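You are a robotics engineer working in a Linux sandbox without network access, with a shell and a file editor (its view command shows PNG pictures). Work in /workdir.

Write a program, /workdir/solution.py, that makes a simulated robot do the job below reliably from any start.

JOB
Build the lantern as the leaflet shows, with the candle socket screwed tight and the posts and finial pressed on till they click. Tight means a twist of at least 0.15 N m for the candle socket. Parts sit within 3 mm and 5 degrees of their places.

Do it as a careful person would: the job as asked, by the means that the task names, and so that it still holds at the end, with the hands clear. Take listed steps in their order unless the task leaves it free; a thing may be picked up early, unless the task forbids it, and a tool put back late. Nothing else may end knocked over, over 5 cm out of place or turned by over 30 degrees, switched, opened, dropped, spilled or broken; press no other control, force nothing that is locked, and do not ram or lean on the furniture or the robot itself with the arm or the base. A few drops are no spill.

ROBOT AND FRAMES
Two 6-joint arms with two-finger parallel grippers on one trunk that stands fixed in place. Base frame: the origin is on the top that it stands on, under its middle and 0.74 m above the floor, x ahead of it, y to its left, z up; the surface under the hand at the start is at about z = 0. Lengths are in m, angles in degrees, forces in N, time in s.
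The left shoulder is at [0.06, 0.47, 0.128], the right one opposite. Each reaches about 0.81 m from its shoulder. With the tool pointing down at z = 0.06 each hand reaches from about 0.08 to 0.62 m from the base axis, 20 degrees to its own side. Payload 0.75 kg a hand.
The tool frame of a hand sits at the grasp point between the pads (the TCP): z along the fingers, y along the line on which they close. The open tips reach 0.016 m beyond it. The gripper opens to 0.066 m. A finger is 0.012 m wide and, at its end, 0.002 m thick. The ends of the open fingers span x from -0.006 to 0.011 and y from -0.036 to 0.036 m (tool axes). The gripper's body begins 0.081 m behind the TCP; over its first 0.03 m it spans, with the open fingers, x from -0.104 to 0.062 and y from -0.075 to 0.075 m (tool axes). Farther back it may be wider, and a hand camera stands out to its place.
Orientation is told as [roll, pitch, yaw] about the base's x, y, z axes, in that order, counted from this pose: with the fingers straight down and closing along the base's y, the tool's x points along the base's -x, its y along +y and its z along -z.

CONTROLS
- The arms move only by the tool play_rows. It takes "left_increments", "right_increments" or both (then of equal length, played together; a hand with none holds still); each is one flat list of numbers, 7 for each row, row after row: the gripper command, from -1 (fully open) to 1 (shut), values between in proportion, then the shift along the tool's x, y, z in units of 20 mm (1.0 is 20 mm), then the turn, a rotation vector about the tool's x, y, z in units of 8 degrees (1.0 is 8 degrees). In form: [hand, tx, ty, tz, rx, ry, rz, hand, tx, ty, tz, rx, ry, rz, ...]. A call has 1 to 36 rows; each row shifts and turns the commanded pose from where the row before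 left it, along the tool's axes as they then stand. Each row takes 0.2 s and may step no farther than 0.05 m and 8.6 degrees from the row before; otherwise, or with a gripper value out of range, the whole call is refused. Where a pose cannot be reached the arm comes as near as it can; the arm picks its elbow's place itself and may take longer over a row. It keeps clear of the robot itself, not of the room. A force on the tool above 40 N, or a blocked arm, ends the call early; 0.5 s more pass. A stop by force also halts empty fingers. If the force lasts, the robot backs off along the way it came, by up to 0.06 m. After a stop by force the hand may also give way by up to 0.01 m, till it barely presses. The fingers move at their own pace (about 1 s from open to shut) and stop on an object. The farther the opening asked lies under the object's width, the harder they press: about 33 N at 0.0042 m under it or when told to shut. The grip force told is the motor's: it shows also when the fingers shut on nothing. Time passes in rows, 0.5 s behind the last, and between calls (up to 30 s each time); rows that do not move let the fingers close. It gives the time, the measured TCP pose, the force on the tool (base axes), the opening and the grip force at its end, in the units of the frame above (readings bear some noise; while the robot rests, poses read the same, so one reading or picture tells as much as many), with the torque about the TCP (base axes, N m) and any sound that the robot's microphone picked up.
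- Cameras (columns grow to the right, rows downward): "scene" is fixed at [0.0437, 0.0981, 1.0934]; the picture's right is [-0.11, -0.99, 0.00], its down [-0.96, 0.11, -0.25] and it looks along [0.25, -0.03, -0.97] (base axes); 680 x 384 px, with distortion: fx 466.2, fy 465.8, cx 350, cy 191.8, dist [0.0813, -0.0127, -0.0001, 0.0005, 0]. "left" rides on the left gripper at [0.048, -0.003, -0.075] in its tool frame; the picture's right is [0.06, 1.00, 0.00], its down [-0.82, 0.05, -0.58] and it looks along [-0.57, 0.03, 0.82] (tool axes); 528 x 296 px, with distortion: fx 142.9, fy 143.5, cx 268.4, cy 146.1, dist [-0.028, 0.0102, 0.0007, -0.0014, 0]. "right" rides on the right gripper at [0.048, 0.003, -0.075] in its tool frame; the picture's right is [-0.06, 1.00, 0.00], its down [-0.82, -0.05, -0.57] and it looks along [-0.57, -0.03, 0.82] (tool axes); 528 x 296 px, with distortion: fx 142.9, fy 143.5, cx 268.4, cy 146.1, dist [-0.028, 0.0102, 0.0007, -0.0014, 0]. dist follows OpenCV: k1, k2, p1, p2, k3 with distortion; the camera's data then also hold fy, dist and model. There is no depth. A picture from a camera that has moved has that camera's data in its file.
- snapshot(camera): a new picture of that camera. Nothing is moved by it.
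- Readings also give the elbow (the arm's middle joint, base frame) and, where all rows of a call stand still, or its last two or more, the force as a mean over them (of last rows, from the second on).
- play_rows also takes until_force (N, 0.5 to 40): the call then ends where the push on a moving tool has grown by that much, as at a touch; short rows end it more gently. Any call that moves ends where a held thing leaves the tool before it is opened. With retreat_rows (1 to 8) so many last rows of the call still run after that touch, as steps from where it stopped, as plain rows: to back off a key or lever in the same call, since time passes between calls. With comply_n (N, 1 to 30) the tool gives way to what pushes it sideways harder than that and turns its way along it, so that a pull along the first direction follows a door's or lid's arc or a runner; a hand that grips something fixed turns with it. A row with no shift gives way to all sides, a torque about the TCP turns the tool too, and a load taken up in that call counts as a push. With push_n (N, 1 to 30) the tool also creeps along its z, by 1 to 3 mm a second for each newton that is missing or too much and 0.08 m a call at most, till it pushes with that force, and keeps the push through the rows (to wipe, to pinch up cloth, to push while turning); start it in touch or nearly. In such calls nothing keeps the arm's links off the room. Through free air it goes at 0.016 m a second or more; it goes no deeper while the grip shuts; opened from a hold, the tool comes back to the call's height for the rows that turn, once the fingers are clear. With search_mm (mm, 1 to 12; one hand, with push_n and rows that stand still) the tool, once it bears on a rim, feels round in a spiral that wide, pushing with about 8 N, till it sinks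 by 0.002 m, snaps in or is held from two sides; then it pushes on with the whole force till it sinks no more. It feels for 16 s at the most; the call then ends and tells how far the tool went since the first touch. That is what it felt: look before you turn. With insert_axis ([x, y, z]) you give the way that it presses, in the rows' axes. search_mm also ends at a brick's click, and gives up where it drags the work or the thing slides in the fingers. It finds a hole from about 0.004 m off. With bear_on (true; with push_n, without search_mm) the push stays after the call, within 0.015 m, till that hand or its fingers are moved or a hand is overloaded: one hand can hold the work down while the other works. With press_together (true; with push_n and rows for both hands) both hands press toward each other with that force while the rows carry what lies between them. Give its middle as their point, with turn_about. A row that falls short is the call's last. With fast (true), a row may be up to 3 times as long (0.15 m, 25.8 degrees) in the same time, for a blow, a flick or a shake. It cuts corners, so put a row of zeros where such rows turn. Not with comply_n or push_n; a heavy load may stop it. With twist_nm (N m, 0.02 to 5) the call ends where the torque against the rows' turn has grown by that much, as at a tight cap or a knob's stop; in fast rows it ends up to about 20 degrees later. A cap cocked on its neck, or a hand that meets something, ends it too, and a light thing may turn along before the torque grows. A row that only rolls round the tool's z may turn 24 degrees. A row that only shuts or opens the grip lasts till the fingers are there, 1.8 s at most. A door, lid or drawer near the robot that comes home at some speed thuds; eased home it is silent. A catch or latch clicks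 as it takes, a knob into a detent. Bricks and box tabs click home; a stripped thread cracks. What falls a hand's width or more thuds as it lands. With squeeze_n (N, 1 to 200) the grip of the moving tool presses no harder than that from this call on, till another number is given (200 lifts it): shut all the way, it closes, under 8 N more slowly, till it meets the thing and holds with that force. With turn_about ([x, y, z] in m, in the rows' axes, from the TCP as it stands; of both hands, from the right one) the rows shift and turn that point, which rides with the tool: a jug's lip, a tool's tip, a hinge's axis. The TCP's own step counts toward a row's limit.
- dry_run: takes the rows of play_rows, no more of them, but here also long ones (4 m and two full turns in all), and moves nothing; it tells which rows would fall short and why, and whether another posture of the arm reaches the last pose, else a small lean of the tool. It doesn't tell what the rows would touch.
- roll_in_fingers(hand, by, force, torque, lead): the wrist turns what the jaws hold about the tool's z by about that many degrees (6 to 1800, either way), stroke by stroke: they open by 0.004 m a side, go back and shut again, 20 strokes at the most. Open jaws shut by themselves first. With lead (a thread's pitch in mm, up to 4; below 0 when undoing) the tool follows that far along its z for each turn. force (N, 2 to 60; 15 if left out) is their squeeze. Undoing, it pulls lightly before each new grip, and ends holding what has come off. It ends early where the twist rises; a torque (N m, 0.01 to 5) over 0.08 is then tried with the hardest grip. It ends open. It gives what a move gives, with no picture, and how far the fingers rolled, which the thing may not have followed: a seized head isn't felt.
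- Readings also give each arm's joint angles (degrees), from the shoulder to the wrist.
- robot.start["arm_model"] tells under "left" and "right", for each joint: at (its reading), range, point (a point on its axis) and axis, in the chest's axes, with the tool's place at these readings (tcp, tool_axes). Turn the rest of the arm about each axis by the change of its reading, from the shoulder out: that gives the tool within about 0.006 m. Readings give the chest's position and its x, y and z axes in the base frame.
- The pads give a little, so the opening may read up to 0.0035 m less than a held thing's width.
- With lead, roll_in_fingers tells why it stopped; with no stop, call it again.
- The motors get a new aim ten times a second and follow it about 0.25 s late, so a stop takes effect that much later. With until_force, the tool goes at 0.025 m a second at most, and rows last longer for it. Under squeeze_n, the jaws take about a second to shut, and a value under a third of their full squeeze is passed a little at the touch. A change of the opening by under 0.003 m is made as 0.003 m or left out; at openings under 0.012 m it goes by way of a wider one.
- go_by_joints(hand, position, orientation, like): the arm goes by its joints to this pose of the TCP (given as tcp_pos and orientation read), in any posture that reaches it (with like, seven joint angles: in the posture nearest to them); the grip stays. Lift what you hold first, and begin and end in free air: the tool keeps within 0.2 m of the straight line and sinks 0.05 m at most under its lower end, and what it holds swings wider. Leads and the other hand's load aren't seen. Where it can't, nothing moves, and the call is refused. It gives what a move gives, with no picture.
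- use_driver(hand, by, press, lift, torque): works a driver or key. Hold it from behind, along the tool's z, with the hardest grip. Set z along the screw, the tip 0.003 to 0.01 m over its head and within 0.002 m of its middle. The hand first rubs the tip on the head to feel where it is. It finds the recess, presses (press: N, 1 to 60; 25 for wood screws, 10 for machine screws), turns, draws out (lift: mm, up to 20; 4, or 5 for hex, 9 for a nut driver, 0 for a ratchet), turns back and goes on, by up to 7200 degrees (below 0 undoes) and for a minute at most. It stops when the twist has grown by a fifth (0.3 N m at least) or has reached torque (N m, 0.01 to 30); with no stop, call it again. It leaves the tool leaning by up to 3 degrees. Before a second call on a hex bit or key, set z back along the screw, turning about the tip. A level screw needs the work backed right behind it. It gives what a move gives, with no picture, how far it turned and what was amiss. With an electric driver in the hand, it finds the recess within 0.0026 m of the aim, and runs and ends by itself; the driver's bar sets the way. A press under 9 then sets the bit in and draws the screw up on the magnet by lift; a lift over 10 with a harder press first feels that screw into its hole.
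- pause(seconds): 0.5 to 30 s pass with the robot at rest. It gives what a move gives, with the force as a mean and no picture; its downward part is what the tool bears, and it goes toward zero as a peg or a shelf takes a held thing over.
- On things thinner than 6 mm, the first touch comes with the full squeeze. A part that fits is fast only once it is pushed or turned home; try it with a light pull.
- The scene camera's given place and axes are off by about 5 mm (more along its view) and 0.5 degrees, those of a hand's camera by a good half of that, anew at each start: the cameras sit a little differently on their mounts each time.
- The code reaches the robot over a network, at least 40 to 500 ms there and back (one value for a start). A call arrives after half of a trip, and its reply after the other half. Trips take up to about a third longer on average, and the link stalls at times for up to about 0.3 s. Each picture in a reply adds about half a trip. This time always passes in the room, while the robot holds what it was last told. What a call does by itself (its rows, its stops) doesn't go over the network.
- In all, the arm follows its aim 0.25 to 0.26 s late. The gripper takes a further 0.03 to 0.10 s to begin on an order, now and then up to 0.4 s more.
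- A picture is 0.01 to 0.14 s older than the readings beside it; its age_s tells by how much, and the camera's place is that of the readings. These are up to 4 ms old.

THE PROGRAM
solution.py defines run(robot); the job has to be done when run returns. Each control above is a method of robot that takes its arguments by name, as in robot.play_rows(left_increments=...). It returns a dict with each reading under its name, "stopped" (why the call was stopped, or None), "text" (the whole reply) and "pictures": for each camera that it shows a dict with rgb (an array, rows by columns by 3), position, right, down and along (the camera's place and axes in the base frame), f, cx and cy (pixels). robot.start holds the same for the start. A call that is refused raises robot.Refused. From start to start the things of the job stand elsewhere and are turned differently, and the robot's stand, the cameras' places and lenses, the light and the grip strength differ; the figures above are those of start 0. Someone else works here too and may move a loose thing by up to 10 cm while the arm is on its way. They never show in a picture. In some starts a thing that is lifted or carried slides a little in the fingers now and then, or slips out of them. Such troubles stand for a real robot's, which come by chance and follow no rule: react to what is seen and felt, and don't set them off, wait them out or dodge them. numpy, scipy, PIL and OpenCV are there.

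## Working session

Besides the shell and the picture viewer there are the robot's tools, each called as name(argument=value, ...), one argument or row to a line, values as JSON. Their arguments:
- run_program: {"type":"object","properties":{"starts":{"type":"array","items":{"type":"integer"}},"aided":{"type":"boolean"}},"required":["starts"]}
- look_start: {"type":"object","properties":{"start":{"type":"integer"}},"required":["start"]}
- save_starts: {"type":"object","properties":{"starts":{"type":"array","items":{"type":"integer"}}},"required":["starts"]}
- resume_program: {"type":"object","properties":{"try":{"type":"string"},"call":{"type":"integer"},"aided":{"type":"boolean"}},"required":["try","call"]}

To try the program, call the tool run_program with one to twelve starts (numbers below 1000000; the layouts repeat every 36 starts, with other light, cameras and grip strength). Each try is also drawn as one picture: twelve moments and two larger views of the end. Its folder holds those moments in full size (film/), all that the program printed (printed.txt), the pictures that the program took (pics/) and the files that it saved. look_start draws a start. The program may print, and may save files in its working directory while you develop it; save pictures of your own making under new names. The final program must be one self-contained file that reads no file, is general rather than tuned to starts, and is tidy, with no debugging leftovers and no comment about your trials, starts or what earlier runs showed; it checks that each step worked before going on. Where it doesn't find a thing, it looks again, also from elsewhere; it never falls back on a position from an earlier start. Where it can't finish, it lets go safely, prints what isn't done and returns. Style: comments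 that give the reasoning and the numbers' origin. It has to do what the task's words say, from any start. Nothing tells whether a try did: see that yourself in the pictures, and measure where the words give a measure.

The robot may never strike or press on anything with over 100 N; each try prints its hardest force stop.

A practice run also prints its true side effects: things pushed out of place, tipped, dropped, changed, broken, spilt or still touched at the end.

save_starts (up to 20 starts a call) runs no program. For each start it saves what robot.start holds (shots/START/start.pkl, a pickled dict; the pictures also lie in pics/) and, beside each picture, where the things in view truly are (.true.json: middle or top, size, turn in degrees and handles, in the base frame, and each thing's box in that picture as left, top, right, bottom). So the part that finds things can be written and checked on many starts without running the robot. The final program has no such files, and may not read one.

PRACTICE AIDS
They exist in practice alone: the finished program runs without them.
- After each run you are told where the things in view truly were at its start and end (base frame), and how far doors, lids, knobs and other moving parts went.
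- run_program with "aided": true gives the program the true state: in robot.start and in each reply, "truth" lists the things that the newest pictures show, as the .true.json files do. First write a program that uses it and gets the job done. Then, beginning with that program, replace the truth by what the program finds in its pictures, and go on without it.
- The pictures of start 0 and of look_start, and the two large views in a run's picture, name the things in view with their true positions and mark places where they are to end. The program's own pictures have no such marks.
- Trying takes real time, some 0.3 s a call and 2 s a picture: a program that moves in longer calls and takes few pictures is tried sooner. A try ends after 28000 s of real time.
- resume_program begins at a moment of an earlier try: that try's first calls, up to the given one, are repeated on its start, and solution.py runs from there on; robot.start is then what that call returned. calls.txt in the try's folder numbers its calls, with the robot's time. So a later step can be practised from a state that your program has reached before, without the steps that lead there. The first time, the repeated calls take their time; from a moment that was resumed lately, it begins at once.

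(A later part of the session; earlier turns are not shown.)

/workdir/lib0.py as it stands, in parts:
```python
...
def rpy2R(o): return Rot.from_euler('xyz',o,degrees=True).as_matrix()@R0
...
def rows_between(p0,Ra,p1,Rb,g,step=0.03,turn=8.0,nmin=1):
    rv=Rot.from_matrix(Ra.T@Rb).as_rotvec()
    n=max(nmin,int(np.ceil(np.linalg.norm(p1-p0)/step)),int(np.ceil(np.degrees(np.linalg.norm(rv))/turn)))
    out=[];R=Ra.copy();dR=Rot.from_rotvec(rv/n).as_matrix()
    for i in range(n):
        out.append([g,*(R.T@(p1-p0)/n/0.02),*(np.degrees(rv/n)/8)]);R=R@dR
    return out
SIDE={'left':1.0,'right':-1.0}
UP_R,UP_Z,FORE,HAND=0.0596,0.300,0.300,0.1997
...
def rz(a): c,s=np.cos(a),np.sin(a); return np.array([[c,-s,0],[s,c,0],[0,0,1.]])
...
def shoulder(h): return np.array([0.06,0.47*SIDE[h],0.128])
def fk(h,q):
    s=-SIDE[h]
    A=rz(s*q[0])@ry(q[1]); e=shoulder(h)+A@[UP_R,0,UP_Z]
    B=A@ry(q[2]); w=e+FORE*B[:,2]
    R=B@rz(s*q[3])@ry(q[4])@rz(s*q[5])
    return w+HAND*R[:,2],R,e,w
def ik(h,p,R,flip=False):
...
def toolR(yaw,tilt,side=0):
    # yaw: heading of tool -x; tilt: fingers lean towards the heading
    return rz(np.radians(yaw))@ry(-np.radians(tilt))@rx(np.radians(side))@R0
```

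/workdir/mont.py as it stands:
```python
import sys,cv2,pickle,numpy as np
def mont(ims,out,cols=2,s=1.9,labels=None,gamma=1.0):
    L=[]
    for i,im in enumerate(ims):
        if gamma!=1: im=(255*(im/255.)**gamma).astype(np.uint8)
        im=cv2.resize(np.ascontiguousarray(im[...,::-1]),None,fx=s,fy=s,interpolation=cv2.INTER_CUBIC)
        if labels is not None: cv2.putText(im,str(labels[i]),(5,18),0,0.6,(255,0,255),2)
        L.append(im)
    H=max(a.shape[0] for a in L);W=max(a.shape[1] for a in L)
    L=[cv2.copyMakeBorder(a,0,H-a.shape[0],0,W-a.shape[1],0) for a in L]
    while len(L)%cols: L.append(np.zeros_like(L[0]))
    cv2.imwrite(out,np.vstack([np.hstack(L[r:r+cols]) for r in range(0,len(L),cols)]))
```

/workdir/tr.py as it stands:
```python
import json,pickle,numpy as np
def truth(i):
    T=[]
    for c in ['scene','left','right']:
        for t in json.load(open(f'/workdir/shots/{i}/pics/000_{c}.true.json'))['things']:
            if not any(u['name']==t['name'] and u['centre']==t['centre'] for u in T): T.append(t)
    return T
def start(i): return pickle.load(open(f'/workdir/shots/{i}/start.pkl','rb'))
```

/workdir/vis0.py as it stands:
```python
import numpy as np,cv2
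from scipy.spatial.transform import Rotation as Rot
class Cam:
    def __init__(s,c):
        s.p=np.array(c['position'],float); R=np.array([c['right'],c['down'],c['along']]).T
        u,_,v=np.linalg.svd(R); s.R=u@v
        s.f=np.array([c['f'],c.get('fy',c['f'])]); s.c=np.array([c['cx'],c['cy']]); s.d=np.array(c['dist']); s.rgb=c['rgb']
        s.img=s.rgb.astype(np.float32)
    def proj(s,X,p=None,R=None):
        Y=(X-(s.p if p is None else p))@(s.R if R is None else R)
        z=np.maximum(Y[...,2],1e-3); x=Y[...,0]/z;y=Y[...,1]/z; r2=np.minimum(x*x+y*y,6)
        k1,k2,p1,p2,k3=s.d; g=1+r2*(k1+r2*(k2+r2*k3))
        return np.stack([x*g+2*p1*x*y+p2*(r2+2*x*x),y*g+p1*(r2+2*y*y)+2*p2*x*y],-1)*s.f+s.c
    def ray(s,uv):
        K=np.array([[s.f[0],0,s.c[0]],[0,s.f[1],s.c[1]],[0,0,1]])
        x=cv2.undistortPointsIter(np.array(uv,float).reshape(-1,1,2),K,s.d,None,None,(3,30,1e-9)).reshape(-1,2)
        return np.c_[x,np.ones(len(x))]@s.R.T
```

```bash
cd /workdir; cat > reach.py <<'E'
from lib0 import *
from tr import *
def slack(h,p,R):
    for flip in (False,):
        q=ik(h,np.array(p),R,flip)
        if q is not None:
            return 0.606-np.linalg.norm(np.array(p)-HAND*R[:,2]-shoulder(h))
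    return -1
def best(h,pts,yaws,tilts):
    ok=[]
    for t in tilts:
        m=max(min(slack(h,p,toolR(y,t)) for p in pts) for y in yaws)
        if m>0.012: ok.append(t)
    return ok
def fmt(ok): return '%3d..%2d'%(min(ok),max(ok)) if ok else '   -   '
tl=range(0,70,5)
for i in range(36):
    T={t['name']:t for t in truth(i)}
    b=np.array(T['lantern base']['centre']);y=T['lantern base']['yaw']
    y=(y+45)%90-45
    s='%2d %.2f %5.2f %3d '%(i,b[0],b[1],y)
    for k,n in enumerate(['back','left','front','right']):
        a=np.radians(y+90*k);c=b[:2]+0.055*np.array([np.cos(a),np.sin(a)])
        pts=[[*c,0.285],[*c,0.15]]
        s+='|%s L%s R%s'%(n[0],fmt(best('left',pts,[y+90*k+90,y+90*k-90],tl)),fmt(best('right',pts,[y+90*k+90,y+90*k-90],tl)))
    for n in ['green pane','yellow pane']:
        c=T[n]['centre'];yy=T[n]['yaw'];pts=[[*c[:2],0.12],[*c[:2],0.2]]
        s+='||%s L%s R%s'%(n[0],fmt(best('left',pts,[yy,yy+180],tl)),fmt(best('right',pts,[yy,yy+180],tl)))
    s+='||roof R%s fin L%s'%(fmt(best('right',[[*b[:2],0.26]],range(0,180,10),tl)),fmt(best('left',[[*b[:2],0.29]],range(-180,0,10),tl)))
    print(s)
E
python3 reach.py
```

```text
 0 0.36  0.07  -6 |b L 25..65 R 50..65|l L  0..65 R   -   |f L  0..65 R 35..65|r L 30..65 R 55..65||g L 35..65 R  0..65||y L 35..65 R  0..65||roof R 35..65 fin L 10..65
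 1 0.28  0.10   3 |b L  0..65 R 50..65|l L  0..65 R   -   |f L  0..65 R 35..65|r L  5..65 R 45..65||g L 25..65 R  0..65||y L 30..65 R 10..65||roof R 30..65 fin L  0..65
 2 0.18  0.17  35 |b L  0..65 R   -   |l L  0..65 R   -   |f L  0..65 R 50..65|r L  0..65 R 45..65||g L 25..65 R  0..65||y L 20..60 R  0..65||roof R 40..65 fin L  0..65
 3 0.24  0.18  37 |b L  0..65 R   -   |l L  0..65 R   -   |f L  0..65 R 60..65|r L  0..65 R 50..65||g L  5..65 R  0..65||y L 15..65 R 10..65||roof R 50..65 fin L  0..65
 4 0.22  0.01   2 |b L 10..65 R 20..65|l L  0..65 R 60..65|f L  0..65 R 10..65|r L 50..65 R  0..65||g L 50..65 R  0..65||y L   -    R  0..65||roof R  5..65 fin L  5..65
 5 0.35  0.06 -10 |b L 25..65 R 45..65|l L  0..65 R   -   |f L  0..65 R 30..65|r L 25..65 R 50..65||g L 25..65 R  0..65||y L 45..65 R  0..65||roof R 30..65 fin L 10..65
 6 0.34  0.15   3 |b L  0..65 R   -   |l L  0..65 R   -   |f L  0..65 R 50..65|r L  0..65 R   -   ||g L  0..65 R  0..65||y L  0..65 R  0..65||roof R 50..65 fin L  0..65
 7 0.12  0.18  28 |b L  0..65 R   -   |l L  0..65 R   -   |f L  0..65 R 45..65|r L  0..65 R 55..65||g L 15..65 R  0..65||y L 20..65 R  0..65||roof R 45..65 fin L  0..65
 8 0.21  0.09  13 |b L  0..65 R 40..65|l L  0..65 R   -   |f L  0..55 R 25..65|r L  0..65 R 30..65||g L 35..65 R  0..65||y L   -    R  0..65||roof R 25..65 fin L  0..65
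 9 0.24  0.06  -8 |b L  5..65 R 30..65|l L  0..65 R   -   |f L  0..65 R 25..65|r L 15..65 R 35..65||g L 20..65 R  0..65||y L 35..65 R  0..65||roof R 20..65 fin L  0..65
10 0.15  0.23 -37 |b L  0..65 R 60..65|l L  0..65 R   -   |f L  0..65 R   -   |r L  0..65 R   -   ||g L  0..65 R  0..65||y L  0..65 R 10..65||roof R 60..65 fin L  0..65
11 0.18  0.06   4 |b L  0..65 R 25..65|l L  0..65 R   -   |f L  0..65 R 15..65|r L 15..65 R 15..65||g L 15..65 R  0..65||y L 20..65 R  0..65||roof R 15..65 fin L  0..65
12 0.29  0.06   5 |b L 10..65 R 45..65|l L  0..65 R   -   |f L  0..65 R 25..65|r L 30..65 R 30..65||g L 30..65 R  0..65||y L 45..65 R  0..65||roof R 25..65 fin L  0..65
13 0.31  0.02  15 |b L 20..65 R 40..65|l L  0..65 R 50..65|f L 10..65 R 15..65|r L   -    R 15..65||g L 35..65 R  0..65||y L 55..65 R  0..65||roof R 15..65 fin L 15..65
14 0.22  0.06  -9 |b L  0..65 R 25..65|l L  0..65 R   -   |f L  0..65 R 20..65|r L 10..65 R 35..65||g L 30..65 R  0..65||y L 60..65 R  0..65||roof R 20..65 fin L  0..65
15 0.29  0.06   7 |b L 10..65 R 45..65|l L  0..65 R   -   |f L  0..65 R 25..65|r L 35..65 R 30..65||g L 40..65 R  0..65||y L 35..65 R  0..65||roof R 25..65 fin L  0..65
16 0.20  0.09   5 |b L  0..65 R 35..65|l L  0..65 R   -   |f L  0..65 R 25..65|r L  0..65 R 35..65||g L 30..65 R  0..65||y L 55..65 R  5..65||roof R 25..65 fin L  0..65
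17 0.31  0.07   6 |b L 10..65 R 50..65|l L  0..65 R   -   |f L  0..65 R 30..65|r L 30..65 R 35..65||g L 25..65 R  0..65||y L 50..65 R  0..65||roof R 30..65 fin L  0..65
18 0.26  0.10   0 |b L  0..65 R 45..65|l L  0..65 R   -   |f L  0..65 R 35..65|r L  0..65 R 50..65||g L 25..65 R  0..65||y L 65..65 R  0..65||roof R 30..65 fin L  0..65
19 0.36  0.09  11 |b L 15..65 R   -   |l L  0..65 R   -   |f L  0..65 R 40..65|r L 40..65 R 45..65||g L 20..65 R  0..65||y L 50..65 R  0..65||roof R 40..65 fin L 10..65
20 0.14  0.21 -40 |b L  0..65 R 55..65|l L  0..65 R   -   |f L  0..65 R   -   |r L  0..65 R   -   ||g L  0..65 R  0..65||y L 10..65 R  0..65||roof R 50..65 fin L  0..65
21 0.20  0.06  -5 |b L  0..65 R 25..65|l L  0..65 R   -   |f L  0..65 R 20..65|r L 10..65 R 20..65||g L 35..65 R  0..65||y L 30..65 R  0..65||roof R 15..65 fin L  0..65
22 0.17  0.17  38 |b L  0..65 R   -   |l L  0..65 R   -   |f L  0..65 R 50..65|r L  0..65 R 50..65||g L 15..65 R  0..65||y L 40..65 R  0..65||roof R 45..65 fin L  0..65
23 0.26  0.05  -6 |b L 10..65 R 30..65|l L  0..65 R   -   |f L  0..65 R 20..65|r L 20..65 R 30..65||g L 35..65 R  0..65||y L 55..65 R  0..65||roof R 20..65 fin L  0..65
24 0.09  0.16   6 |b L  0..65 R 45..65|l L  0..65 R   -   |f L  0..65 R 40..65|r L  0..65 R   -   ||g L  0..55 R  0..65||y L  0..65 R  0..65||roof R 40..65 fin L  0..65
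25 0.23  0.19  11 |b L  0..65 R   -   |l L  0..65 R   -   |f L  0..65 R 55..65|r L  0..65 R   -   ||g L  0..65 R  0..65||y L 10..65 R 10..65||roof R 50..65 fin L  0..65
26 0.31  0.04   2 |b L 20..65 R 40..65|l L  0..65 R   -   |f L  0..65 R 25..65|r L 40..65 R 25..65||g L 35..65 R  0..65||y L 55..65 R  0..65||roof R 25..65 fin L 10..65
27 0.26  0.07 -19 |b L 10..65 R 30..65|l L  0..65 R   -   |f L  0..65 R 30..65|r L 10..65 R   -   ||g L 25..65 R  0..65||y L 45..65 R  0..65||roof R 25..65 fin L  0..65
28 0.28 -0.01  -3 |b L 25..65 R 20..65|l L  5..65 R 55..65|f L 10..65 R 10..65|r L 55..65 R  0..65||g L 50..65 R  0..65||y L   -    R  0..65||roof R 10..65 fin L 15..65
29 0.34  0.08   9 |b L 15..65 R 60..65|l L  0..65 R   -   |f L  0..65 R 35..65|r L 35..65 R 40..65||g L 20..65 R  0..65||y L 35..65 R  0..65||roof R 35..65 fin L  5..65
30 0.18  0.06   1 |b L  0..65 R 25..65|l L  0..65 R   -   |f L  0..65 R 20..65|r L  5..65 R 20..65||g L 15..65 R  0..65||y L 35..65 R  0..65||roof R 15..65 fin L  0..65
31 0.20  0.10  -5 |b L  0..65 R 35..65|l L  0..65 R   -   |f L  0..65 R 30..65|r L  0..65 R 55..65||g L 10..60 R  0..65||y L 15..65 R  0..65||roof R 25..65 fin L  0..65
32 0.31  0.06  -4 |b L 15..65 R 40..65|l L  0..65 R   -   |f L  0..65 R 30..65|r L 25..65 R 40..65||g L 35..65 R  0..65||y L 45..65 R  0..65||roof R 30..65 fin L  5..65
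33 0.18  0.07  -2 |b L  0..65 R 25..65|l L  0..65 R   -   |f L  0..65 R 20..65|r L  0..65 R 25..65||g L 15..65 R  0..50||y L 35..65 R  0..65||roof R 15..65 fin L  0..65
34 0.23  0.18   1 |b L  0..65 R 60..65|l L  0..65 R   -   |f L  0..65 R 50..65|r L  0..65 R   -   ||g L  0..65 R  0..65||y L 35..65 R  0..65||roof R 50..65 fin L  0..65
35 0.34  0.07   8 |b L 15..65 R 55..65|l L  0..65 R   -   |f L  0..65 R 30..65|r L 40..65 R 35..65||g L 25..65 R  0..65||y L 40..65 R  0..65||roof R 30..65 fin L 10..65
```

```bash
cd /workdir
cat > geo0.py <<'E'
from vis0 import *
from lib0 import *
from scipy.spatial import ConvexHull
from scipy.ndimage import map_coordinates
def poly(V,n=8,closed=True):
    V=np.array(V,float);P=[];T=[]
    for a,b in list(zip(V,np.roll(V,-1,0)))[:None if closed else -1]:
        t=((np.arange(n)+1.)/(n+1))[:,None];P.append(a+t*(b-a));T.append(np.tile((b-a)/np.linalg.norm(b-a),(n,1)))
    return np.hstack([np.vstack(P),np.vstack(T)])
def rectv(hx,hy,z,c=(0,0)): return np.array([[c[0]+hx,c[1]+hy,z],[c[0]-hx,c[1]+hy,z],[c[0]-hx,c[1]-hy,z],[c[0]+hx,c[1]-hy,z]])
def rect(hx,hy,z,c=(0,0),n=8): return poly(rectv(hx,hy,z,c),n)
def circ(r,z,c=(0,0),n=24):
    a=np.arange(n)*2*np.pi/n;return np.c_[c[0]+r*np.cos(a),c[1]+r*np.sin(a),np.full(n,z),-np.sin(a),np.cos(a),0*a]
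def limb(r0,z0,r1,z1,eye,c=(0,0),n=5):
    e=eye-[c[0],c[1],0];k=(r1-r0)/(z1-z0);cs=(r0+k*(e[2]-z0))/np.hypot(e[0],e[1]);cs=np.clip(cs,-1,1)
    out=[]
    for s in(1,-1):
        a=np.arctan2(e[1],e[0])+s*np.arccos(cs)
        out.append(poly([[c[0]+r*np.cos(a),c[1]+r*np.sin(a),z] for r,z in((r0,z0),(r1,z1))],n,False))
    return np.vstack(out)
def hull(V):
    E=ConvexHull(V).equations;return np.unique(np.round(E,6),axis=0)
def box(hx,hy,z0,z1,c=(0,0)): return hull(np.vstack([rectv(hx,hy,z0,c),rectv(hx,hy,z1,c)]))
def cone(r0,z0,r1,z1,c=(0,0)): return hull(np.vstack([circ(r0,z0,c,12)[:,:3],circ(r1,z1,c,12)[:,:3]]))
def hidden(X,eye,hulls,eps=0.0004):
    out=np.zeros(len(X),bool);D=eye-X
    for H in hulls:
        a=X@H[:,:3].T+H[:,3]+eps;b=D@H[:,:3].T
        with np.errstate(all='ignore'): t=-a/b
        lo=np.where(b<0,t,0).max(1).clip(0);hi=np.where(b>0,t,1).min(1).clip(None,1)
        out|=(lo<hi)
    return out
def edge_search(img,uv,n,reach):
    s=np.arange(-reach-1,reach+1.01,0.25);t=np.c_[-n[:,1],n[:,0]]
    prof=0
    for k in(-1,0,1):
        q=(uv[:,None]+s[None,:,None]*n[:,None]+k*0.8*t[:,None]).astype(np.float32)
        prof=prof+cv2.remap(img,q[...,0],q[...,1],cv2.INTER_CUBIC,borderMode=cv2.BORDER_REPLICATE)/3
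    g=np.linalg.norm(prof[:,4:]-prof[:,:-4],axis=2);s=s[2:-2]
    pk=(g[:,1:-1]>=g[:,:-2])&(g[:,1:-1]>g[:,2:])
    sc=np.where(pk,g[:,1:-1]*np.exp(-0.5*(s[1:-1]/(0.7*reach))**2),0);j=sc.argmax(1)+1;i=np.arange(len(uv))
    den=g[i,j-1]-2*g[i,j]+g[i,j+1]
    return s[j]+0.125*(g[i,j-1]-g[i,j+1])/np.minimum(den,-1e-6),np.where(sc.max(1)>0,g[i,j],0)
def fingermask(rgb):
    return None
def overlay(cam,uvs,s=3,crop=None,cols=None,gamma=0.8):
    im=cv2.resize((255*(cam.rgb/255.)**gamma).astype(np.uint8),None,fx=s,fy=s,interpolation=cv2.INTER_CUBIC)
    for k,uv in enumerate(uvs):
        for u in uv: cv2.circle(im,tuple(np.round(((u+0.5)*s-0.5)*8).astype(int)),8,(cols or[(0,255,0),(255,0,255),(0,255,255)])[k],-1,cv2.LINE_AA,3)
    if crop: im=im[crop[1]*s:crop[3]*s,crop[0]*s:crop[2]*s]
    return im[::-1,::-1]
E
cat lib0.py > solution.py; cat >> solution.py <<'E'
def run(robot):
    s=robot.start; LOG=[]
    T={t['name']:t for t in s['truth']}
    cmd={h:(np.array(s[h+'_tcp_pos']),rpy2R(s[h+'_orientation'])) for h in SIDE}
    def go(h,p,R,g=-1):
        p=np.array(p,float)
        q1=ik(h,p,R)
        if q1 is None: print('no ik',p); return None
        q0=ik(h,*cmd[h]);rows=[];last=cmd[h]
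        n=int(np.ceil(np.abs(q1-q0).max()/0.1))+1
        for t in np.arange(1,n+1)/n:
            a=fk(h,q0+t*(q1-q0))[:2];rows+=rows_between(*last,*a,g,step=0.045);last=a
        rows+=[[g,0,0,0,0,0,0]]*2
        for i in range(0,len(rows),36):
            r=robot.play_rows(**{h+'_increments':[float(x) for row in rows[i:i+36] for x in row]})
            if r['stopped']: print('STOP',r['stopped'])
        cmd[h]=(p,R); return r
    def snap(h,name,r):
        c=robot.snapshot(camera=h)['pictures'][h]
        LOG.append((name,h,{k:v for k,v in r.items() if k not in('text','truth')},c,cmd[h]))
    rng=np.random.default_rng(0)
    b=np.array(T['lantern base']['centre'])
    go('right',[0.3,-0.35,0.27],toolR(20,0))
    for h in SIDE:
        k=0
        while k<36:
            az=np.degrees(np.arctan2(*(b-shoulder(h))[1::-1]))
            head=az+rng.uniform(-60,60); tilt=rng.uniform(0,50)
            R=toolR(head,tilt)@rz(np.radians(rng.uniform(-140,140) if k%2 else rng.uniform(-20,20)))
            p=b-R[:,2]*rng.uniform(0.12,0.24)+rng.uniform(-0.03,0.03,3)
            q=ik(h,p,R)
            if q is None or q[4]<0.4 or q[2]<0.6 or abs(q[3])>1.6: continue
            if min(p[2],*[(p+R@[x,y,-0.081])[2]-0.03 for x in(-0.104,0.062) for y in(-0.075,0.075)])<0.17: continue
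            if np.hypot(*(p-0.2*R[:,2])[:2])<0.17: continue
            r=go(h,p,R);snap(h,'base',r);k+=1
        r=go(h,[0.3,0.35*SIDE[h],0.27],toolR(-20*SIDE[h],0))
        for g in(-1,-0.5,0,0.5,0.8,1):
            r=robot.play_rows(**{h+'_increments':[g,0,0,0,0,0,0]*5});snap(h,'grip',r);print(g,r[h+'_width'],r[h+'_grasp_force'])
    pickle.dump((LOG,T),open('log.pkl','wb'))
E
```

```text
(no output)
```

run_program(
  starts=[9,30],
  aided=true,
)

```text
start 9: the program ran to its end; ended at 361 s after 173 calls; force stops 0; side effects: none; picture: runs/005_start9/film.png
truly, at the start (base frame, m): lantern base middle [0.245, 0.059, 0.026], turned -98.0 degrees; drip dish middle [0.095, 0.099, 0.006], turned 51.0 degrees; lantern candle middle [0.445, 0.12, 0.031], turned -107.0 degrees; blue pane middle [0.259, -0.105, 0.072], turned -90.0 degrees; yellow pane middle [0.349, -0.105, 0.072], turned -90.0 degrees; red pane middle [0.304, -0.105, 0.072], turned -90.0 degrees; green pane middle [0.211, -0.105, 0.072], turned -90.0 degrees; top frame middle [0.407, -0.338, 0.007], turned 36.0 degrees; tin roof middle [0.087, -0.189, 0.04], turned 171.0 degrees; candle socket middle [0.186, 0.309, 0.015], turned -165.0 degrees; grooved post middle [0.405, 0.355, 0.088], turned -90.0 degrees; grooved post middle [0.405, 0.299, 0.088], turned -90.0 degrees; grooved post middle [0.405, 0.243, 0.088], turned -90.0 degrees; grooved post middle [0.405, 0.187, 0.088], turned -90.0 degrees; roof finial middle [0.229, 0.24, 0.013], turned 12.0 degrees; pane holder middle [0.28, -0.105, 0.017], turned -90.0 degrees
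truly, at the end (base frame, m): lantern base middle [0.245, 0.059, 0.026], turned -98.0 degrees; drip dish middle [0.095, 0.099, 0.006], turned 51.0 degrees; lantern candle middle [0.445, 0.12, 0.031], turned -107.0 degrees; blue pane middle [0.259, -0.105, 0.072], turned -90.0 degrees; yellow pane middle [0.349, -0.105, 0.072], turned -90.0 degrees; red pane middle [0.304, -0.105, 0.072], turned -90.0 degrees; green pane middle [0.211, -0.105, 0.072], turned -90.0 degrees; top frame middle [0.407, -0.338, 0.007], turned 36.0 degrees; tin roof middle [0.087, -0.189, 0.04], turned 171.0 degrees; candle socket middle [0.186, 0.309, 0.015], turned -165.0 degrees; grooved post middle [0.405, 0.355, 0.088], turned -90.0 degrees; grooved post middle [0.405, 0.299, 0.088], turned -90.0 degrees; grooved post middle [0.405, 0.243, 0.088], turned -90.0 degrees; grooved post middle [0.405, 0.187, 0.088], turned -90.0 degrees; roof finial middle [0.229, 0.24, 0.013], turned 12.0 degrees; post holder middle [0.405, 0.271, 0.012], turned -90.0 degrees
-1 0.066 0.0
-0.5 0.0499 0.1
0 0.0331 0.0
0.5 0.017 0.2
0.8 0.006 0.0
1 0.0 26.0
-1 0.066 0.0
-0.5 0.0499 0.0
0 0.0331 0.0
0.5 0.0161 0.0
0.8 0.006 0.1
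1 0.0 26.1

start 30: the program ran to its end; ended at 348 s after 172 calls; force stops 0; side effects: none; picture: runs/005_start30/film.png
truly, at the start (base frame, m): lantern base middle [0.184, 0.064, 0.026], turned 91.0 degrees; drip dish middle [0.342, 0.42, 0.006], turned 151.0 degrees; lantern candle middle [0.215, 0.375, 0.031], turned -129.0 degrees; blue pane middle [0.236, -0.09, 0.072], turned -95.0 degrees; yellow pane middle [0.325, -0.098, 0.072], turned -95.0 degrees; red pane middle [0.281, -0.094, 0.072], turned -95.0 degrees; green pane middle [0.188, -0.086, 0.072], turned -95.0 degrees; top frame middle [0.372, -0.274, 0.007], turned -155.0 degrees; tin roof middle [0.132, -0.247, 0.04], turned -56.0 degrees; candle socket middle [0.132, 0.204, 0.015], turned 147.0 degrees; grooved post middle [0.343, 0.314, 0.088], turned -82.0 degrees; grooved post middle [0.351, 0.258, 0.088], turned -82.0 degrees; grooved post middle [0.359, 0.203, 0.088], turned -82.0 degrees; grooved post middle [0.367, 0.148, 0.088], turned -82.0 degrees; roof finial middle [0.248, 0.436, 0.013], turned -101.0 degrees; pane holder middle [0.257, -0.092, 0.017], turned -95.0 degrees
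truly, at the end (base frame, m): lantern base middle [0.184, 0.064, 0.026], turned 91.0 degrees; drip dish middle [0.342, 0.42, 0.006], turned 151.0 degrees; lantern candle middle [0.215, 0.375, 0.031], turned -129.0 degrees; blue pane middle [0.236, -0.09, 0.072], turned -95.0 degrees; yellow pane middle [0.325, -0.098, 0.072], turned -95.0 degrees; red pane middle [0.281, -0.094, 0.072], turned -95.0 degrees; green pane middle [0.188, -0.086, 0.072], turned -95.0 degrees; top frame middle [0.372, -0.274, 0.007], turned -155.0 degrees; tin roof middle [0.132, -0.247, 0.04], turned -56.0 degrees; candle socket middle [0.132, 0.204, 0.015], turned 147.0 degrees; grooved post middle [0.343, 0.314, 0.088], turned -82.0 degrees; grooved post middle [0.351, 0.258, 0.088], turned -82.0 degrees; grooved post middle [0.359, 0.203, 0.088], turned -82.0 degrees; grooved post middle [0.367, 0.148, 0.088], turned -82.0 degrees; roof finial middle [0.248, 0.436, 0.013], turned -101.0 degrees; post holder middle [0.355, 0.231, 0.012], turned -82.0 degrees
-1 0.066 0.0
-0.5 0.0499 0.0
0 0.033 0.1
0.5 0.0169 0.0
0.8 0.006 0.0
1 0.0 26.0
-1 0.066 0.0
-0.5 0.0499 0.0
0 0.033 0.0
0.5 0.0169 0.1
0.8 0.006 0.1
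1 0.0 25.1
```

```bash
cd /workdir; python3 - <<'E'
from mont import *
L,T=pickle.load(open('runs/005_start9/log.pkl','rb'))
G=[l for l in L if l[0]=='grip']
mont([G[i][3]['rgb'] for i in (0,2,4,5)],'v/a.png',cols=2,s=2,labels=[0,2,4,5],gamma=0.5)
E
```

```text
(no output)
```

View /workdir/v/a.png

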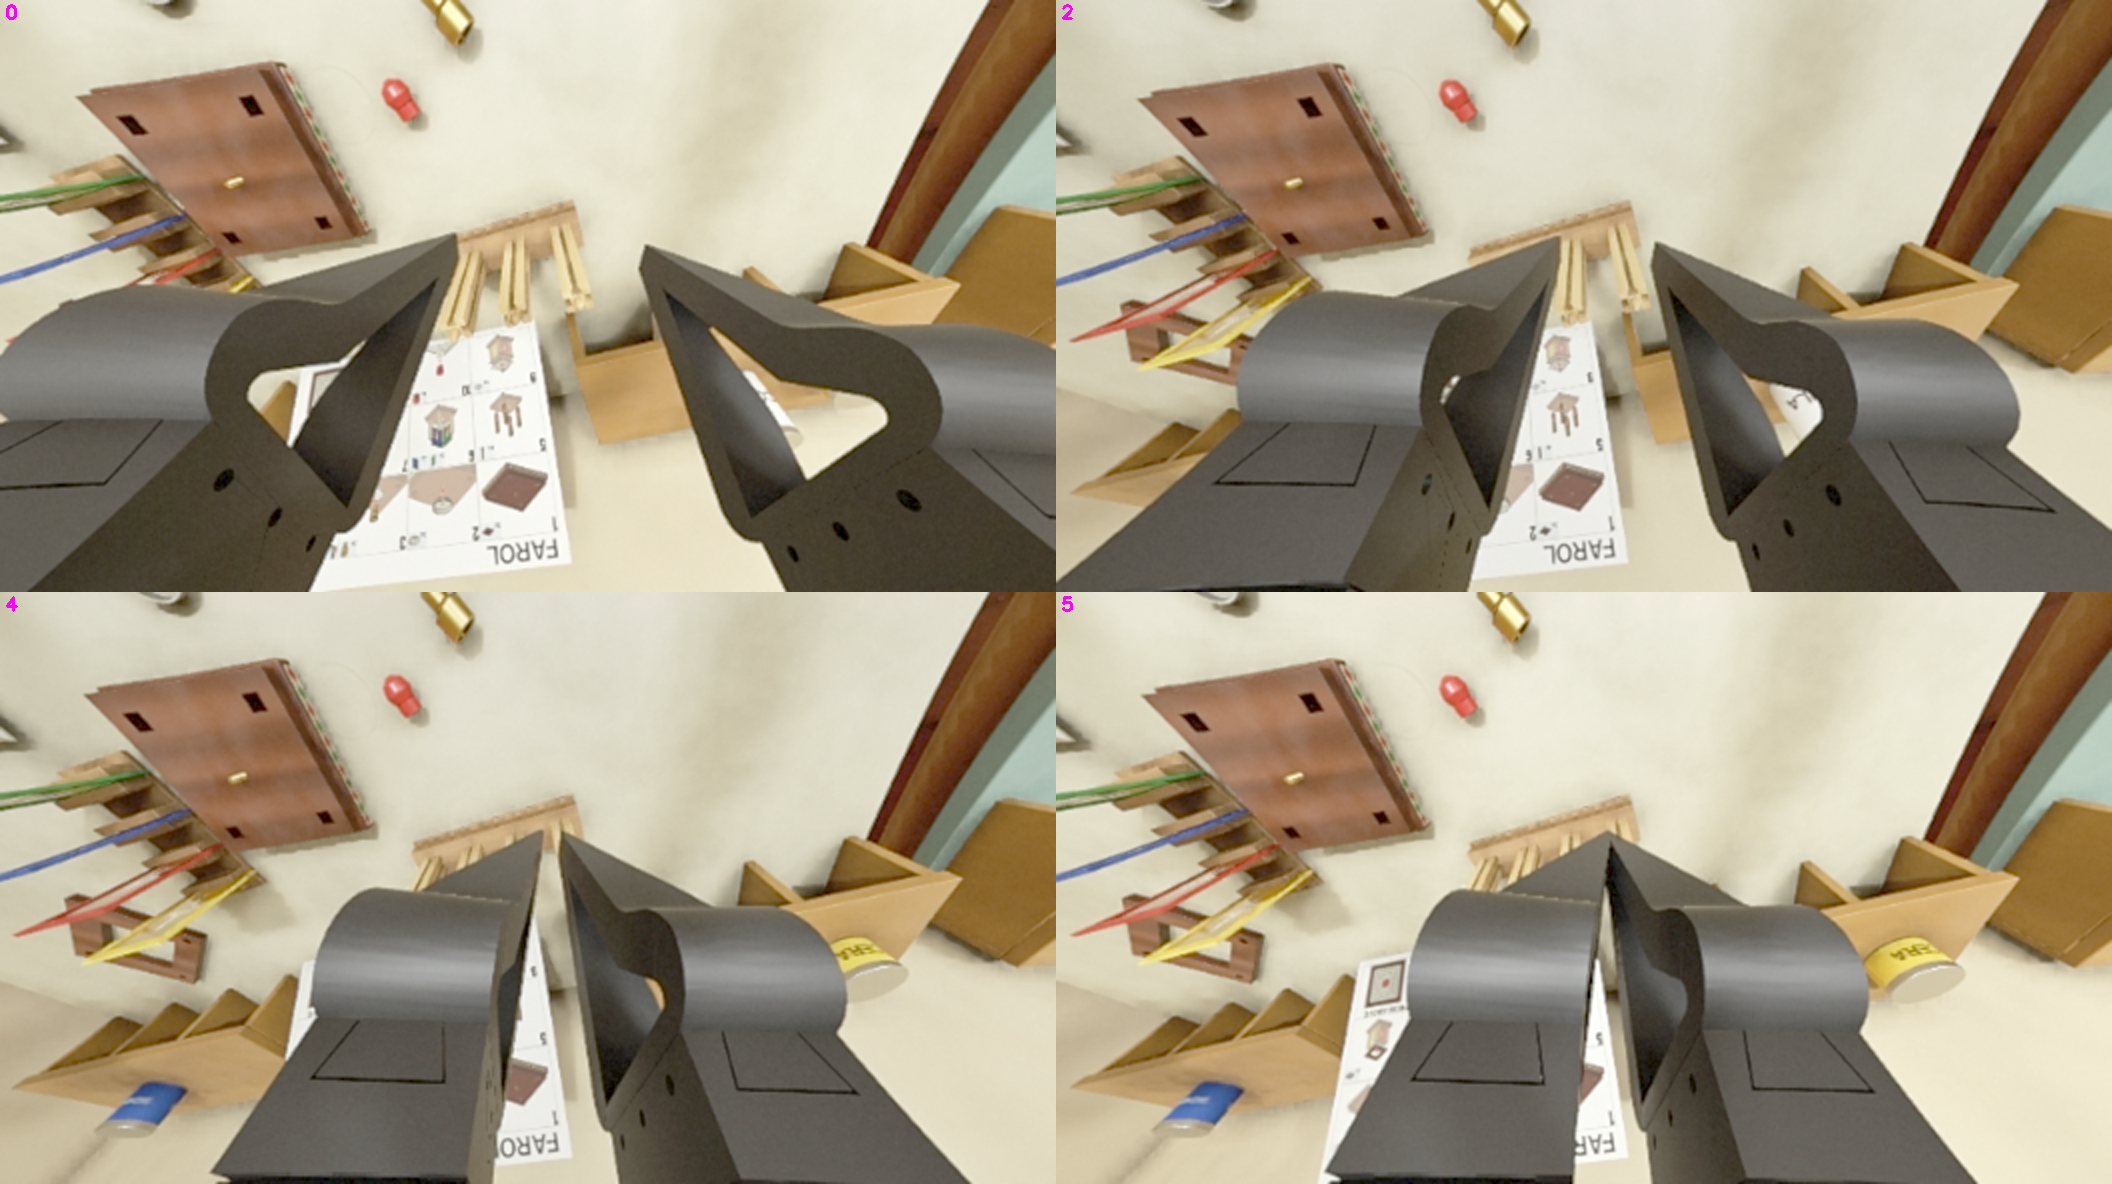

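```bash
cd /workdir; python3 - <<'E'
from geo0 import *
import pickle
from scipy.optimize import least_squares
L,T=pickle.load(open('runs/005_start9/log.pkl','rb'))
G=[l for l in L if l[0]=='grip']
pts={'A-':(-1,{0:(457,234),2:(504,237),4:(543,239)}),'A+':(1,{0:(645,245),2:(600,242),4:(563,240)}),
'B-':(-1,{0:(458,256),2:(503,259)}),'B+':(1,{0:(641,266),2:(597,264),4:(560,262)}),
'C-':(-1,{0:(355,522),2:(438,526)}),'C+':(1,{0:(720,525),2:(657,522),4:(598,522)}),
'D-':(-1,{0:(340,302),2:(441,310)}),'D+':(1,{0:(780,327),2:(695,324),4:(622,320)}),
'E-':(-1,{0:(205,385),2:(365,395),4:(492,400)}),'E+':(1,{0:(943,415),2:(802,410),4:(685,405)}),
'Eo-':(-1,{2:(182,380),4:(315,385),5:(352,385)}),'Eo+':(1,{2:(964,418),4:(847,410),5:(812,408)}),
'To-':(-1,{2:(234,292),4:(365,297),5:(396,298)}),'To+':(1,{2:(890,324),4:(780,317),5:(750,316)}),
'Ti+':(1,{0:(850,325),2:(735,320),4:(640,317)}),
'F-':(-1,{0:(215,425),2:(369,432),4:(493,440)}),'Fo-':(-1,{2:(184,420),4:(316,428),5:(354,430)}),
'K-':(-1,{2:(290,585),4:(465,590),5:(520,590)}),'Ko-':(-1,{2:(0,575),4:(214,580),5:(270,582)}),
'S+':(1,{0:(830,325),2:(765,320),4:(708,316)})}
for k,(sg,O) in pts.items():
    def res(X):
        out=[]
        for i,uv in O.items():
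            r=G[i][2];c=Cam(G[i][3]);W=np.array(r['left_tcp_pos'])+rpy2R(r['left_orientation'])@(X+[0,sg*r['left_width']/2,0])
            out+=list(c.proj(W)-(np.array(uv)/2-0.25))
        return out
    r=least_squares(res,[0.01,0,-0.01],x_scale=0.001);print(k,np.round(r.x*1e3,1),round(np.abs(r.fun).max(),1))
E
```

```text
A- [ 5.5  4.6 16.2] 0.2
A+ [ 4.4  5.9 18.8] 0.2
B- [-3.2  4.1 16.4] 0.1
B+ [-2.8  5.5 15.6] 0.2
C- [-24.   -1.9 -56.6] 0.7
C+ [-35.3  14.1 -52.3] 1.3
D- [ 17.7  -0.3 -39.6] 0.7
D+ [ 14.6  11.6 -36.8] 0.3
E- [ 20.5  -2.9 -57.8] 1.3
E+ [ 20.2  12.3 -57.7] 0.7
Eo- [ 22.  -20.4 -58.1] 1.2
Eo+ [ 21.9  28.4 -58.9] 2.2
To- [ 29.  -16.5 -52.4] 0.2
To+ [ 28.8  22.  -52.2] 1.2
Ti+ [ 23.7   9.4 -46.6] 0.7
F- [ 16.2  -2.8 -59.7] 1.4
Fo- [ 18.3 -20.2 -60.5] 1.6
K- [ 16.7  -2.8 -71.6] 3.4
Ko- [ 16.1 -22.  -70.7] 7.2
S+ [  7.6  36.2 -25.9] 0.8
```

```bash
cd /workdir; cat >> geo0.py <<'E'
FV=np.array([[7,-1,18],[-5,-1,18],[7,4,18],[-5,4,18],[-33,-1,-55],[-33,28,-55],[20,28,-50],[20,-1,-50]])*1e-3
FB=np.array([[x,y,z] for x,z in((29,-46),(29,-54),(23,-62),(22,-80),(-33,-80),(-33,-50),(16,-36)) for y in(2,28)])*1e-3
def fingers(w,dy=0):
    return [hull((V+[0,w/2,0])*[1,s,1]+[0,dy,0]) for V in(FV,FB) for s in(1,-1)]
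def darkmask(c):
    return None
def base_model(g):
    a,h,ho,hs,lo,lh=g
    E=[rect(a,a,h,n=14)]+[rect(hs,hs,h,(sx*ho,sy*ho),n=3) for sx in(1,-1) for sy in(1,-1)]+[rect(lo,lo,lh,n=10)]
    return np.vstack(E)
E
cat > cal1.py <<'E'
from geo0 import *
import pickle,sys
from mont import mont
g0=np.array([0.075,0.030,0.053,0.0065,0.084,0.016])
def fitcam(c,r,h,E,H,pb,Rb,x0=None,search=True):
    p=np.array(r[h+'_tcp_pos']);R=rpy2R(r[h+'_orientation'])
    X=E[:,:3]@Rb.T+pb;Tn=E[:,3:]@Rb.T
    def pose(x):
        D=Rot.from_rotvec(x[3:]).as_matrix();return p+x[:3]+D@(c.p-p),D@c.R
    x=np.zeros(6) if x0 is None else x0.copy()
    FH=fingers(r[h+'_width'],0.003)+fingers(r[h+'_width'],-0.003)
    def vis(x):
        cp,cR=pose(x);D=Rot.from_rotvec(x[3:]).as_matrix()
        uv=c.proj(X,cp,cR);ok=(uv>4).all(1)&(uv<[523,291]).all(1)&(((X-cp)@cR)[:,2]>0.02)
        ok&=~hidden(E[:,:3],(cp-pb)@Rb,H)&~hidden((X-p-x[:3])@(D@R),(c.p-p)@R,FH)
        t=c.proj(X+1e-4*Tn,cp,cR)-uv;t/=np.linalg.norm(t,axis=1)[:,None]
        return ok,uv,np.c_[-t[:,1],t[:,0]]
    if search:
        sm=cv2.GaussianBlur(c.img,(0,0),1.2);red=sm[...,0]*0.3-sm[...,1]
        gx=cv2.Sobel(red,cv2.CV_32F,1,0);gy=cv2.Sobel(red,cv2.CV_32F,0,1)
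        ok,uv,n=vis(x);ok[56:]=False;best=(-1,None)
        if ok.sum()<15: return None
        rng=np.random.default_rng(0);sd=np.r_[[0.004]*3,[0.04]*3]
        for it in range(4):
            for k in range(400):
                y=(x if it==0 else xb)+rng.normal(size=6)*sd*0.55**it
                u=c.proj(X[ok],*pose(y)).astype(np.float32)[None]
                v=np.abs(cv2.remap(gx,u[...,0],u[...,1],1)[0]*n[ok,0]+cv2.remap(gy,u[...,0],u[...,1],1)[0]*n[ok,1])
                s=np.minimum(v,90).mean()
                if s>best[0]: best=(s,y)
            xb=best[1]
        x=xb
    for reach in((5,3,2,1.5) if search else (1.5,)):
        ok,uv,n=vis(x)
        if ok.sum()<20: return None
        d,st=edge_search(c.img,uv[ok],n[ok],reach);m=uv[ok]+d[:,None]*n[ok];nn=n[ok];w0=np.minimum(st/25,1)**2
        for it in range(4):
            f=lambda x:((c.proj(X[ok],*pose(x))-m)*nn).sum(1)
            e=f(x);J=np.array([(f(x+1e-5*np.eye(6)[k])-e)/1e-5 for k in range(6)]).T
            w=w0/(1+(e/(0.2*reach))**2)/0.3**2;Pi=np.diag(1/np.r_[[0.01]*3,[0.1]*3]**2)
            A=J.T@(w[:,None]*J)+Pi;x=x-np.linalg.solve(A,J.T@(w*e)+Pi@x)
    return dict(x=x,ok=ok,m=m,n=nn,w=w,e=e,cov=np.linalg.inv(A),uv=c.proj(X[ok],*pose(x)),pose=pose,J=J,good=((np.abs(e)<0.6)&(st>8)).mean())
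if __name__=='__main__':
    g=g0.copy();data=[]
    for run in('005_start9','005_start30'):
        L,T=pickle.load(open(f'runs/{run}/log.pkl','rb'));t=T['lantern base'];pb=np.r_[t['centre'][:2],0];Rb=rz(np.radians(t['yaw']))
        data+=[[run,l,Cam(l[3]),pb,Rb,None] for l in L if l[0]=='base']
    for rnd in range(5):
        E=base_model(g);H=[box(g[0],g[0],0,g[1]),box(g[4],g[4],0,g[5])]
        dE=[(base_model(g+1e-5*np.eye(6)[k])-E)[:,:3]/1e-5 for k in range(6)]
        A=np.diag(1/np.array([0.005,0.0001 if 0 else 0.005,0.005,0.003,0.00002,0.005])**2);b=A@(g-g0)
        for d in data:
            run,l,c,pb,Rb,F=d
            F=fitcam(c,l[2],l[1],E,H,pb,Rb,None if (F is None or rnd==2) else F['x'],rnd in(0,2) or F is None and rnd<3) if (F is not None or rnd<3) else None
            d[5]=F
            if F is None or F['good']<(0.5 if rnd else 0.3): continue
            X=E[F['ok'],:3]@Rb.T+pb;po=F['pose'](F['x']);u0=c.proj(X,*po)
            G=np.array([((c.proj(X+1e-5*D[F['ok']]@Rb.T,*po)-u0)*F['n']).sum(1)/1e-5 for D in dE]).T
            W=F['w'][:,None];S=G.T@(W*F['J'])
            A+=G.T@(W*G)-S@F['cov']@S.T;b+=G.T@(F['w']*F['e'])
        g=g-np.linalg.solve(A,b);print(np.round(g*1e3,2),np.round([d[5]['good'] for d in data if d[5]],1)[:20])
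    pickle.dump([(d[0],d[1][1],d[1][2],d[1][4],{k:d[5][k] for k in('x','cov','good')},d[3],d[4],d[2].p,d[2].R) for d in data if d[5]],open('cal1.pkl','wb'))
    D=[d for d in data if d[5]][::12][:12]
    mont([overlay(d[2],[d[5]['uv']],crop=(100,0,440,190)) for d in D],'v/a.png',cols=3,s=0.66)
E
python3 cal1.py
```

```text
[75.26 37.31 53.17  6.72 84.02 23.02] [0.5 0.6 0.3 0.4 0.3 0.8 0.4 0.3 0.8 0.5 0.8 0.5 0.5 0.7 0.3 0.3 0.6 0.7
 0.5 0.7]
[  75.65 -187.66   53.43    6.84   84.04 -201.92] [0.3 0.4 0.2 0.3 0.3 0.3 0.2 0.3 0.2 0.5 0.4 0.4 0.4 0.5 0.2 0.3 0.3 0.3
 0.2 0.5]
[75.  30.  53.   6.5 84.  16. ] []
[75.  30.  53.   6.5 84.  16. ] []
[75.  30.  53.   6.5 84.  16. ] []Traceback (most recent call last):
  File "/workdir/cal1.py", line 64, in <module>
    mont([overlay(d[2],[d[5]['uv']],crop=(100,0,440,190)) for d in D],'v/a.png',cols=3,s=0.66)
    ~~~~^^^^^^^^^^^^^^^^^^^^^^^^^^^^^^^^^^^^^^^^^^^^^^^^^^^^^^^^^^^^^^^^^^^^^^^^^^^^^^^^^^^^^^
  File "/workdir/mont.py", line 9, in mont
    H=max(a.shape[0] for a in L);W=max(a.shape[1] for a in L)
ValueError: max() iterable argument is empty
```

View /workdir/v/a.png

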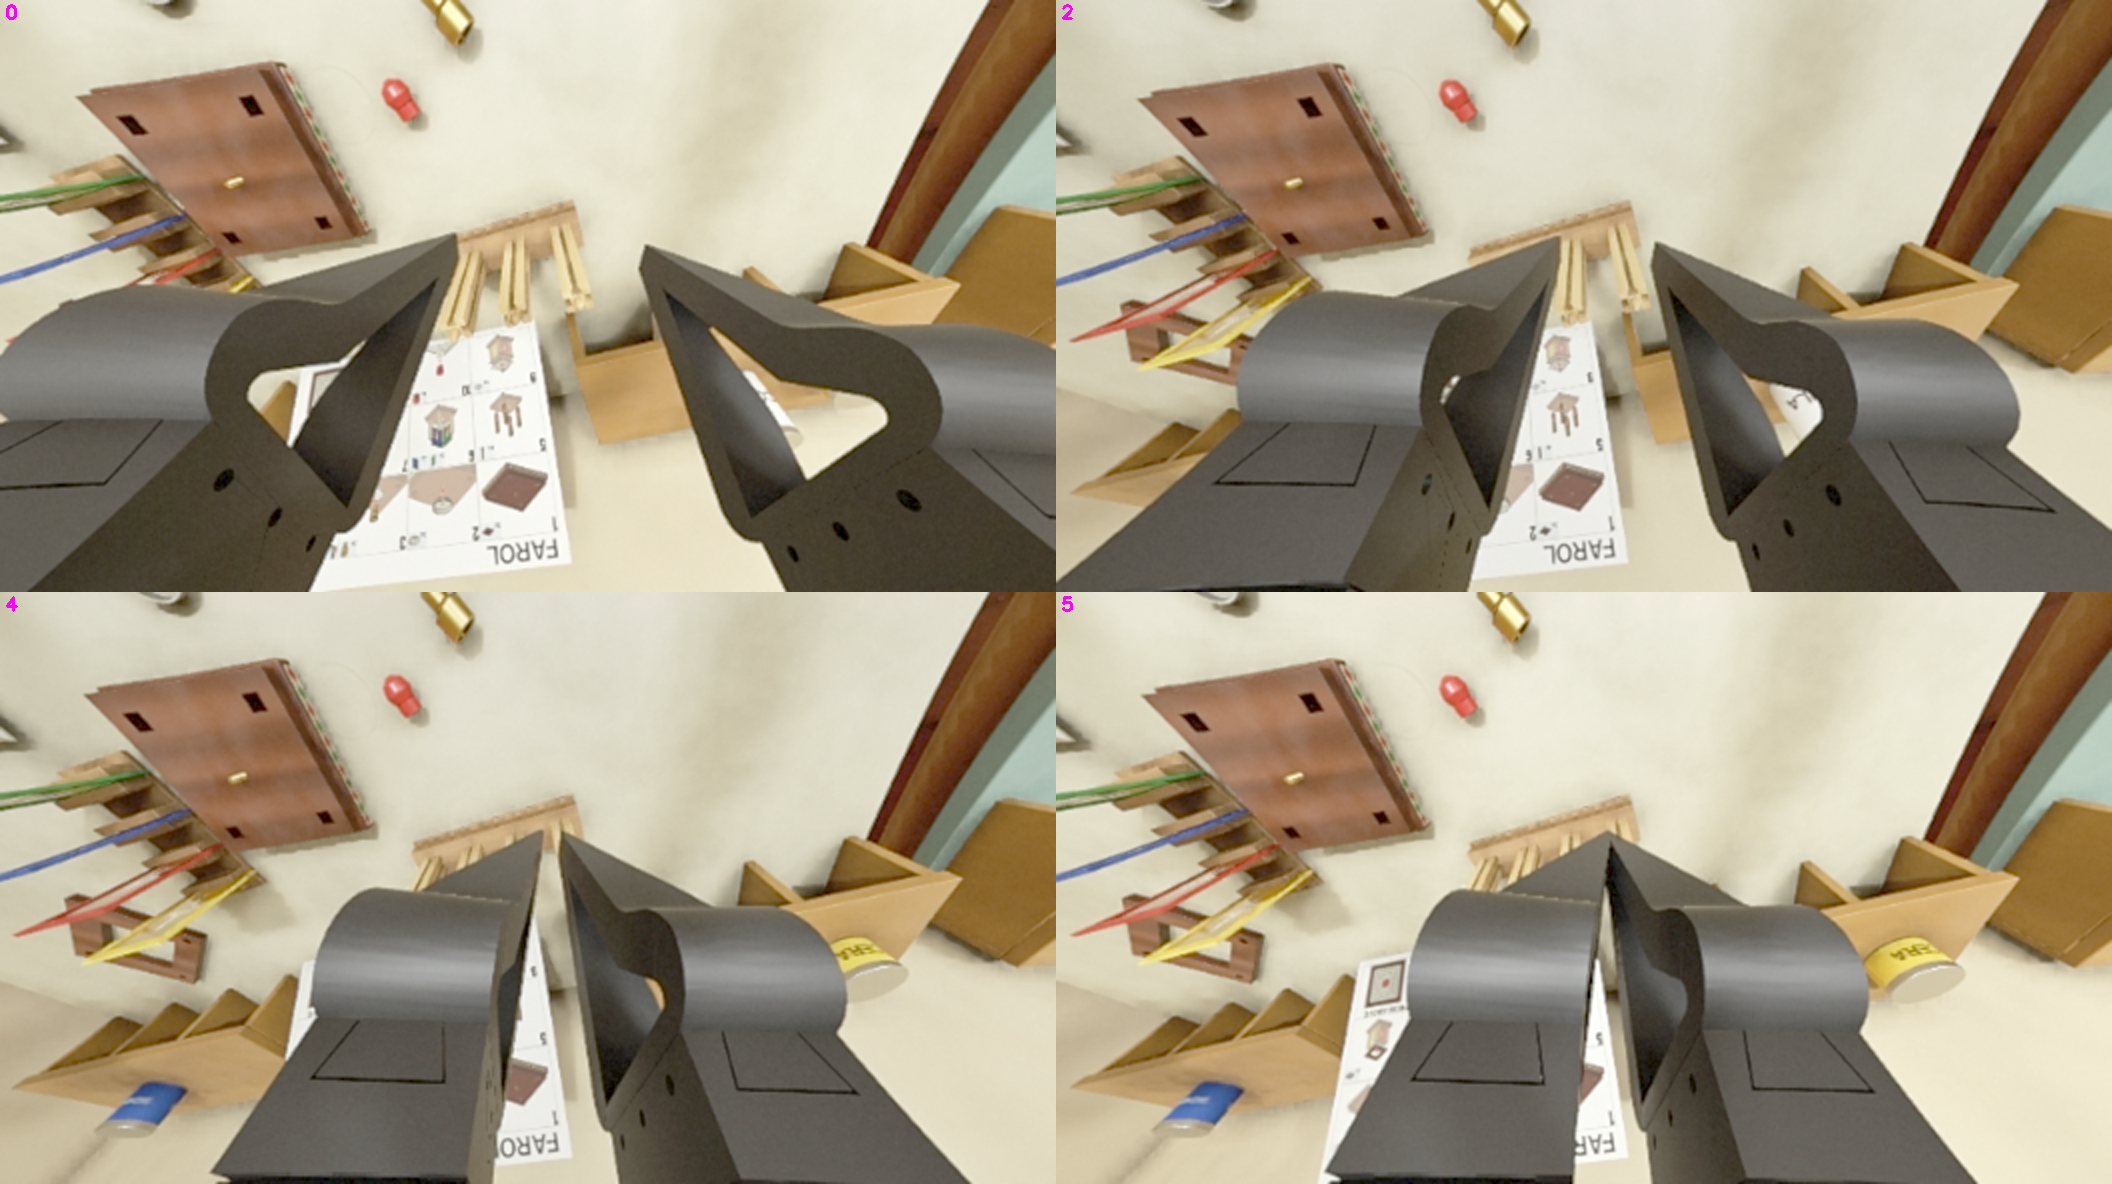

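```bash
cd /workdir; sed -i 's/0.0001 if 0 else 0.005,0.005,0.003,0.00002,0.005/1e-7,0.005,0.003,1e-7,0.005/' cal1.py; rm v/a.png; python3 cal1.py
```

```text
[75.26 30.   53.17  6.72 84.   15.71] [0.5 0.6 0.3 0.4 0.3 0.8 0.4 0.3 0.8 0.5 0.8 0.5 0.5 0.7 0.3 0.3 0.6 0.7
 0.5 0.7]
[75.37 30.   53.23  6.83 84.   15.38] [0.5 0.6 0.3 0.5 0.4 0.8 0.4 0.3 0.8 0.6 0.9 0.5 0.5 0.7 0.3 0.3 0.6 0.7
 0.5 0.7]
[75.69 30.   53.44  6.92 84.   15.18] [0.5 0.7 0.6 0.5 0.4 0.8 0.4 0.3 0.8 0.6 0.9 0.5 0.6 0.7 0.3 0.3 0.6 0.6
 0.8 0.7]
[75.81 30.   53.52  6.96 84.   14.9 ] [0.5 0.7 0.6 0.5 0.4 0.9 0.4 0.3 0.8 0.6 0.9 0.5 0.5 0.7 0.3 0.3 0.6 0.6
 0.8 0.8]
[76.02 30.   53.67  7.   84.   14.66] [0.5 0.8 0.6 0.5 0.4 0.9 0.4 0.3 0.8 0.6 0.9 0.5 0.5 0.7 0.3 0.3 0.6 0.6
 0.8 0.8]
```

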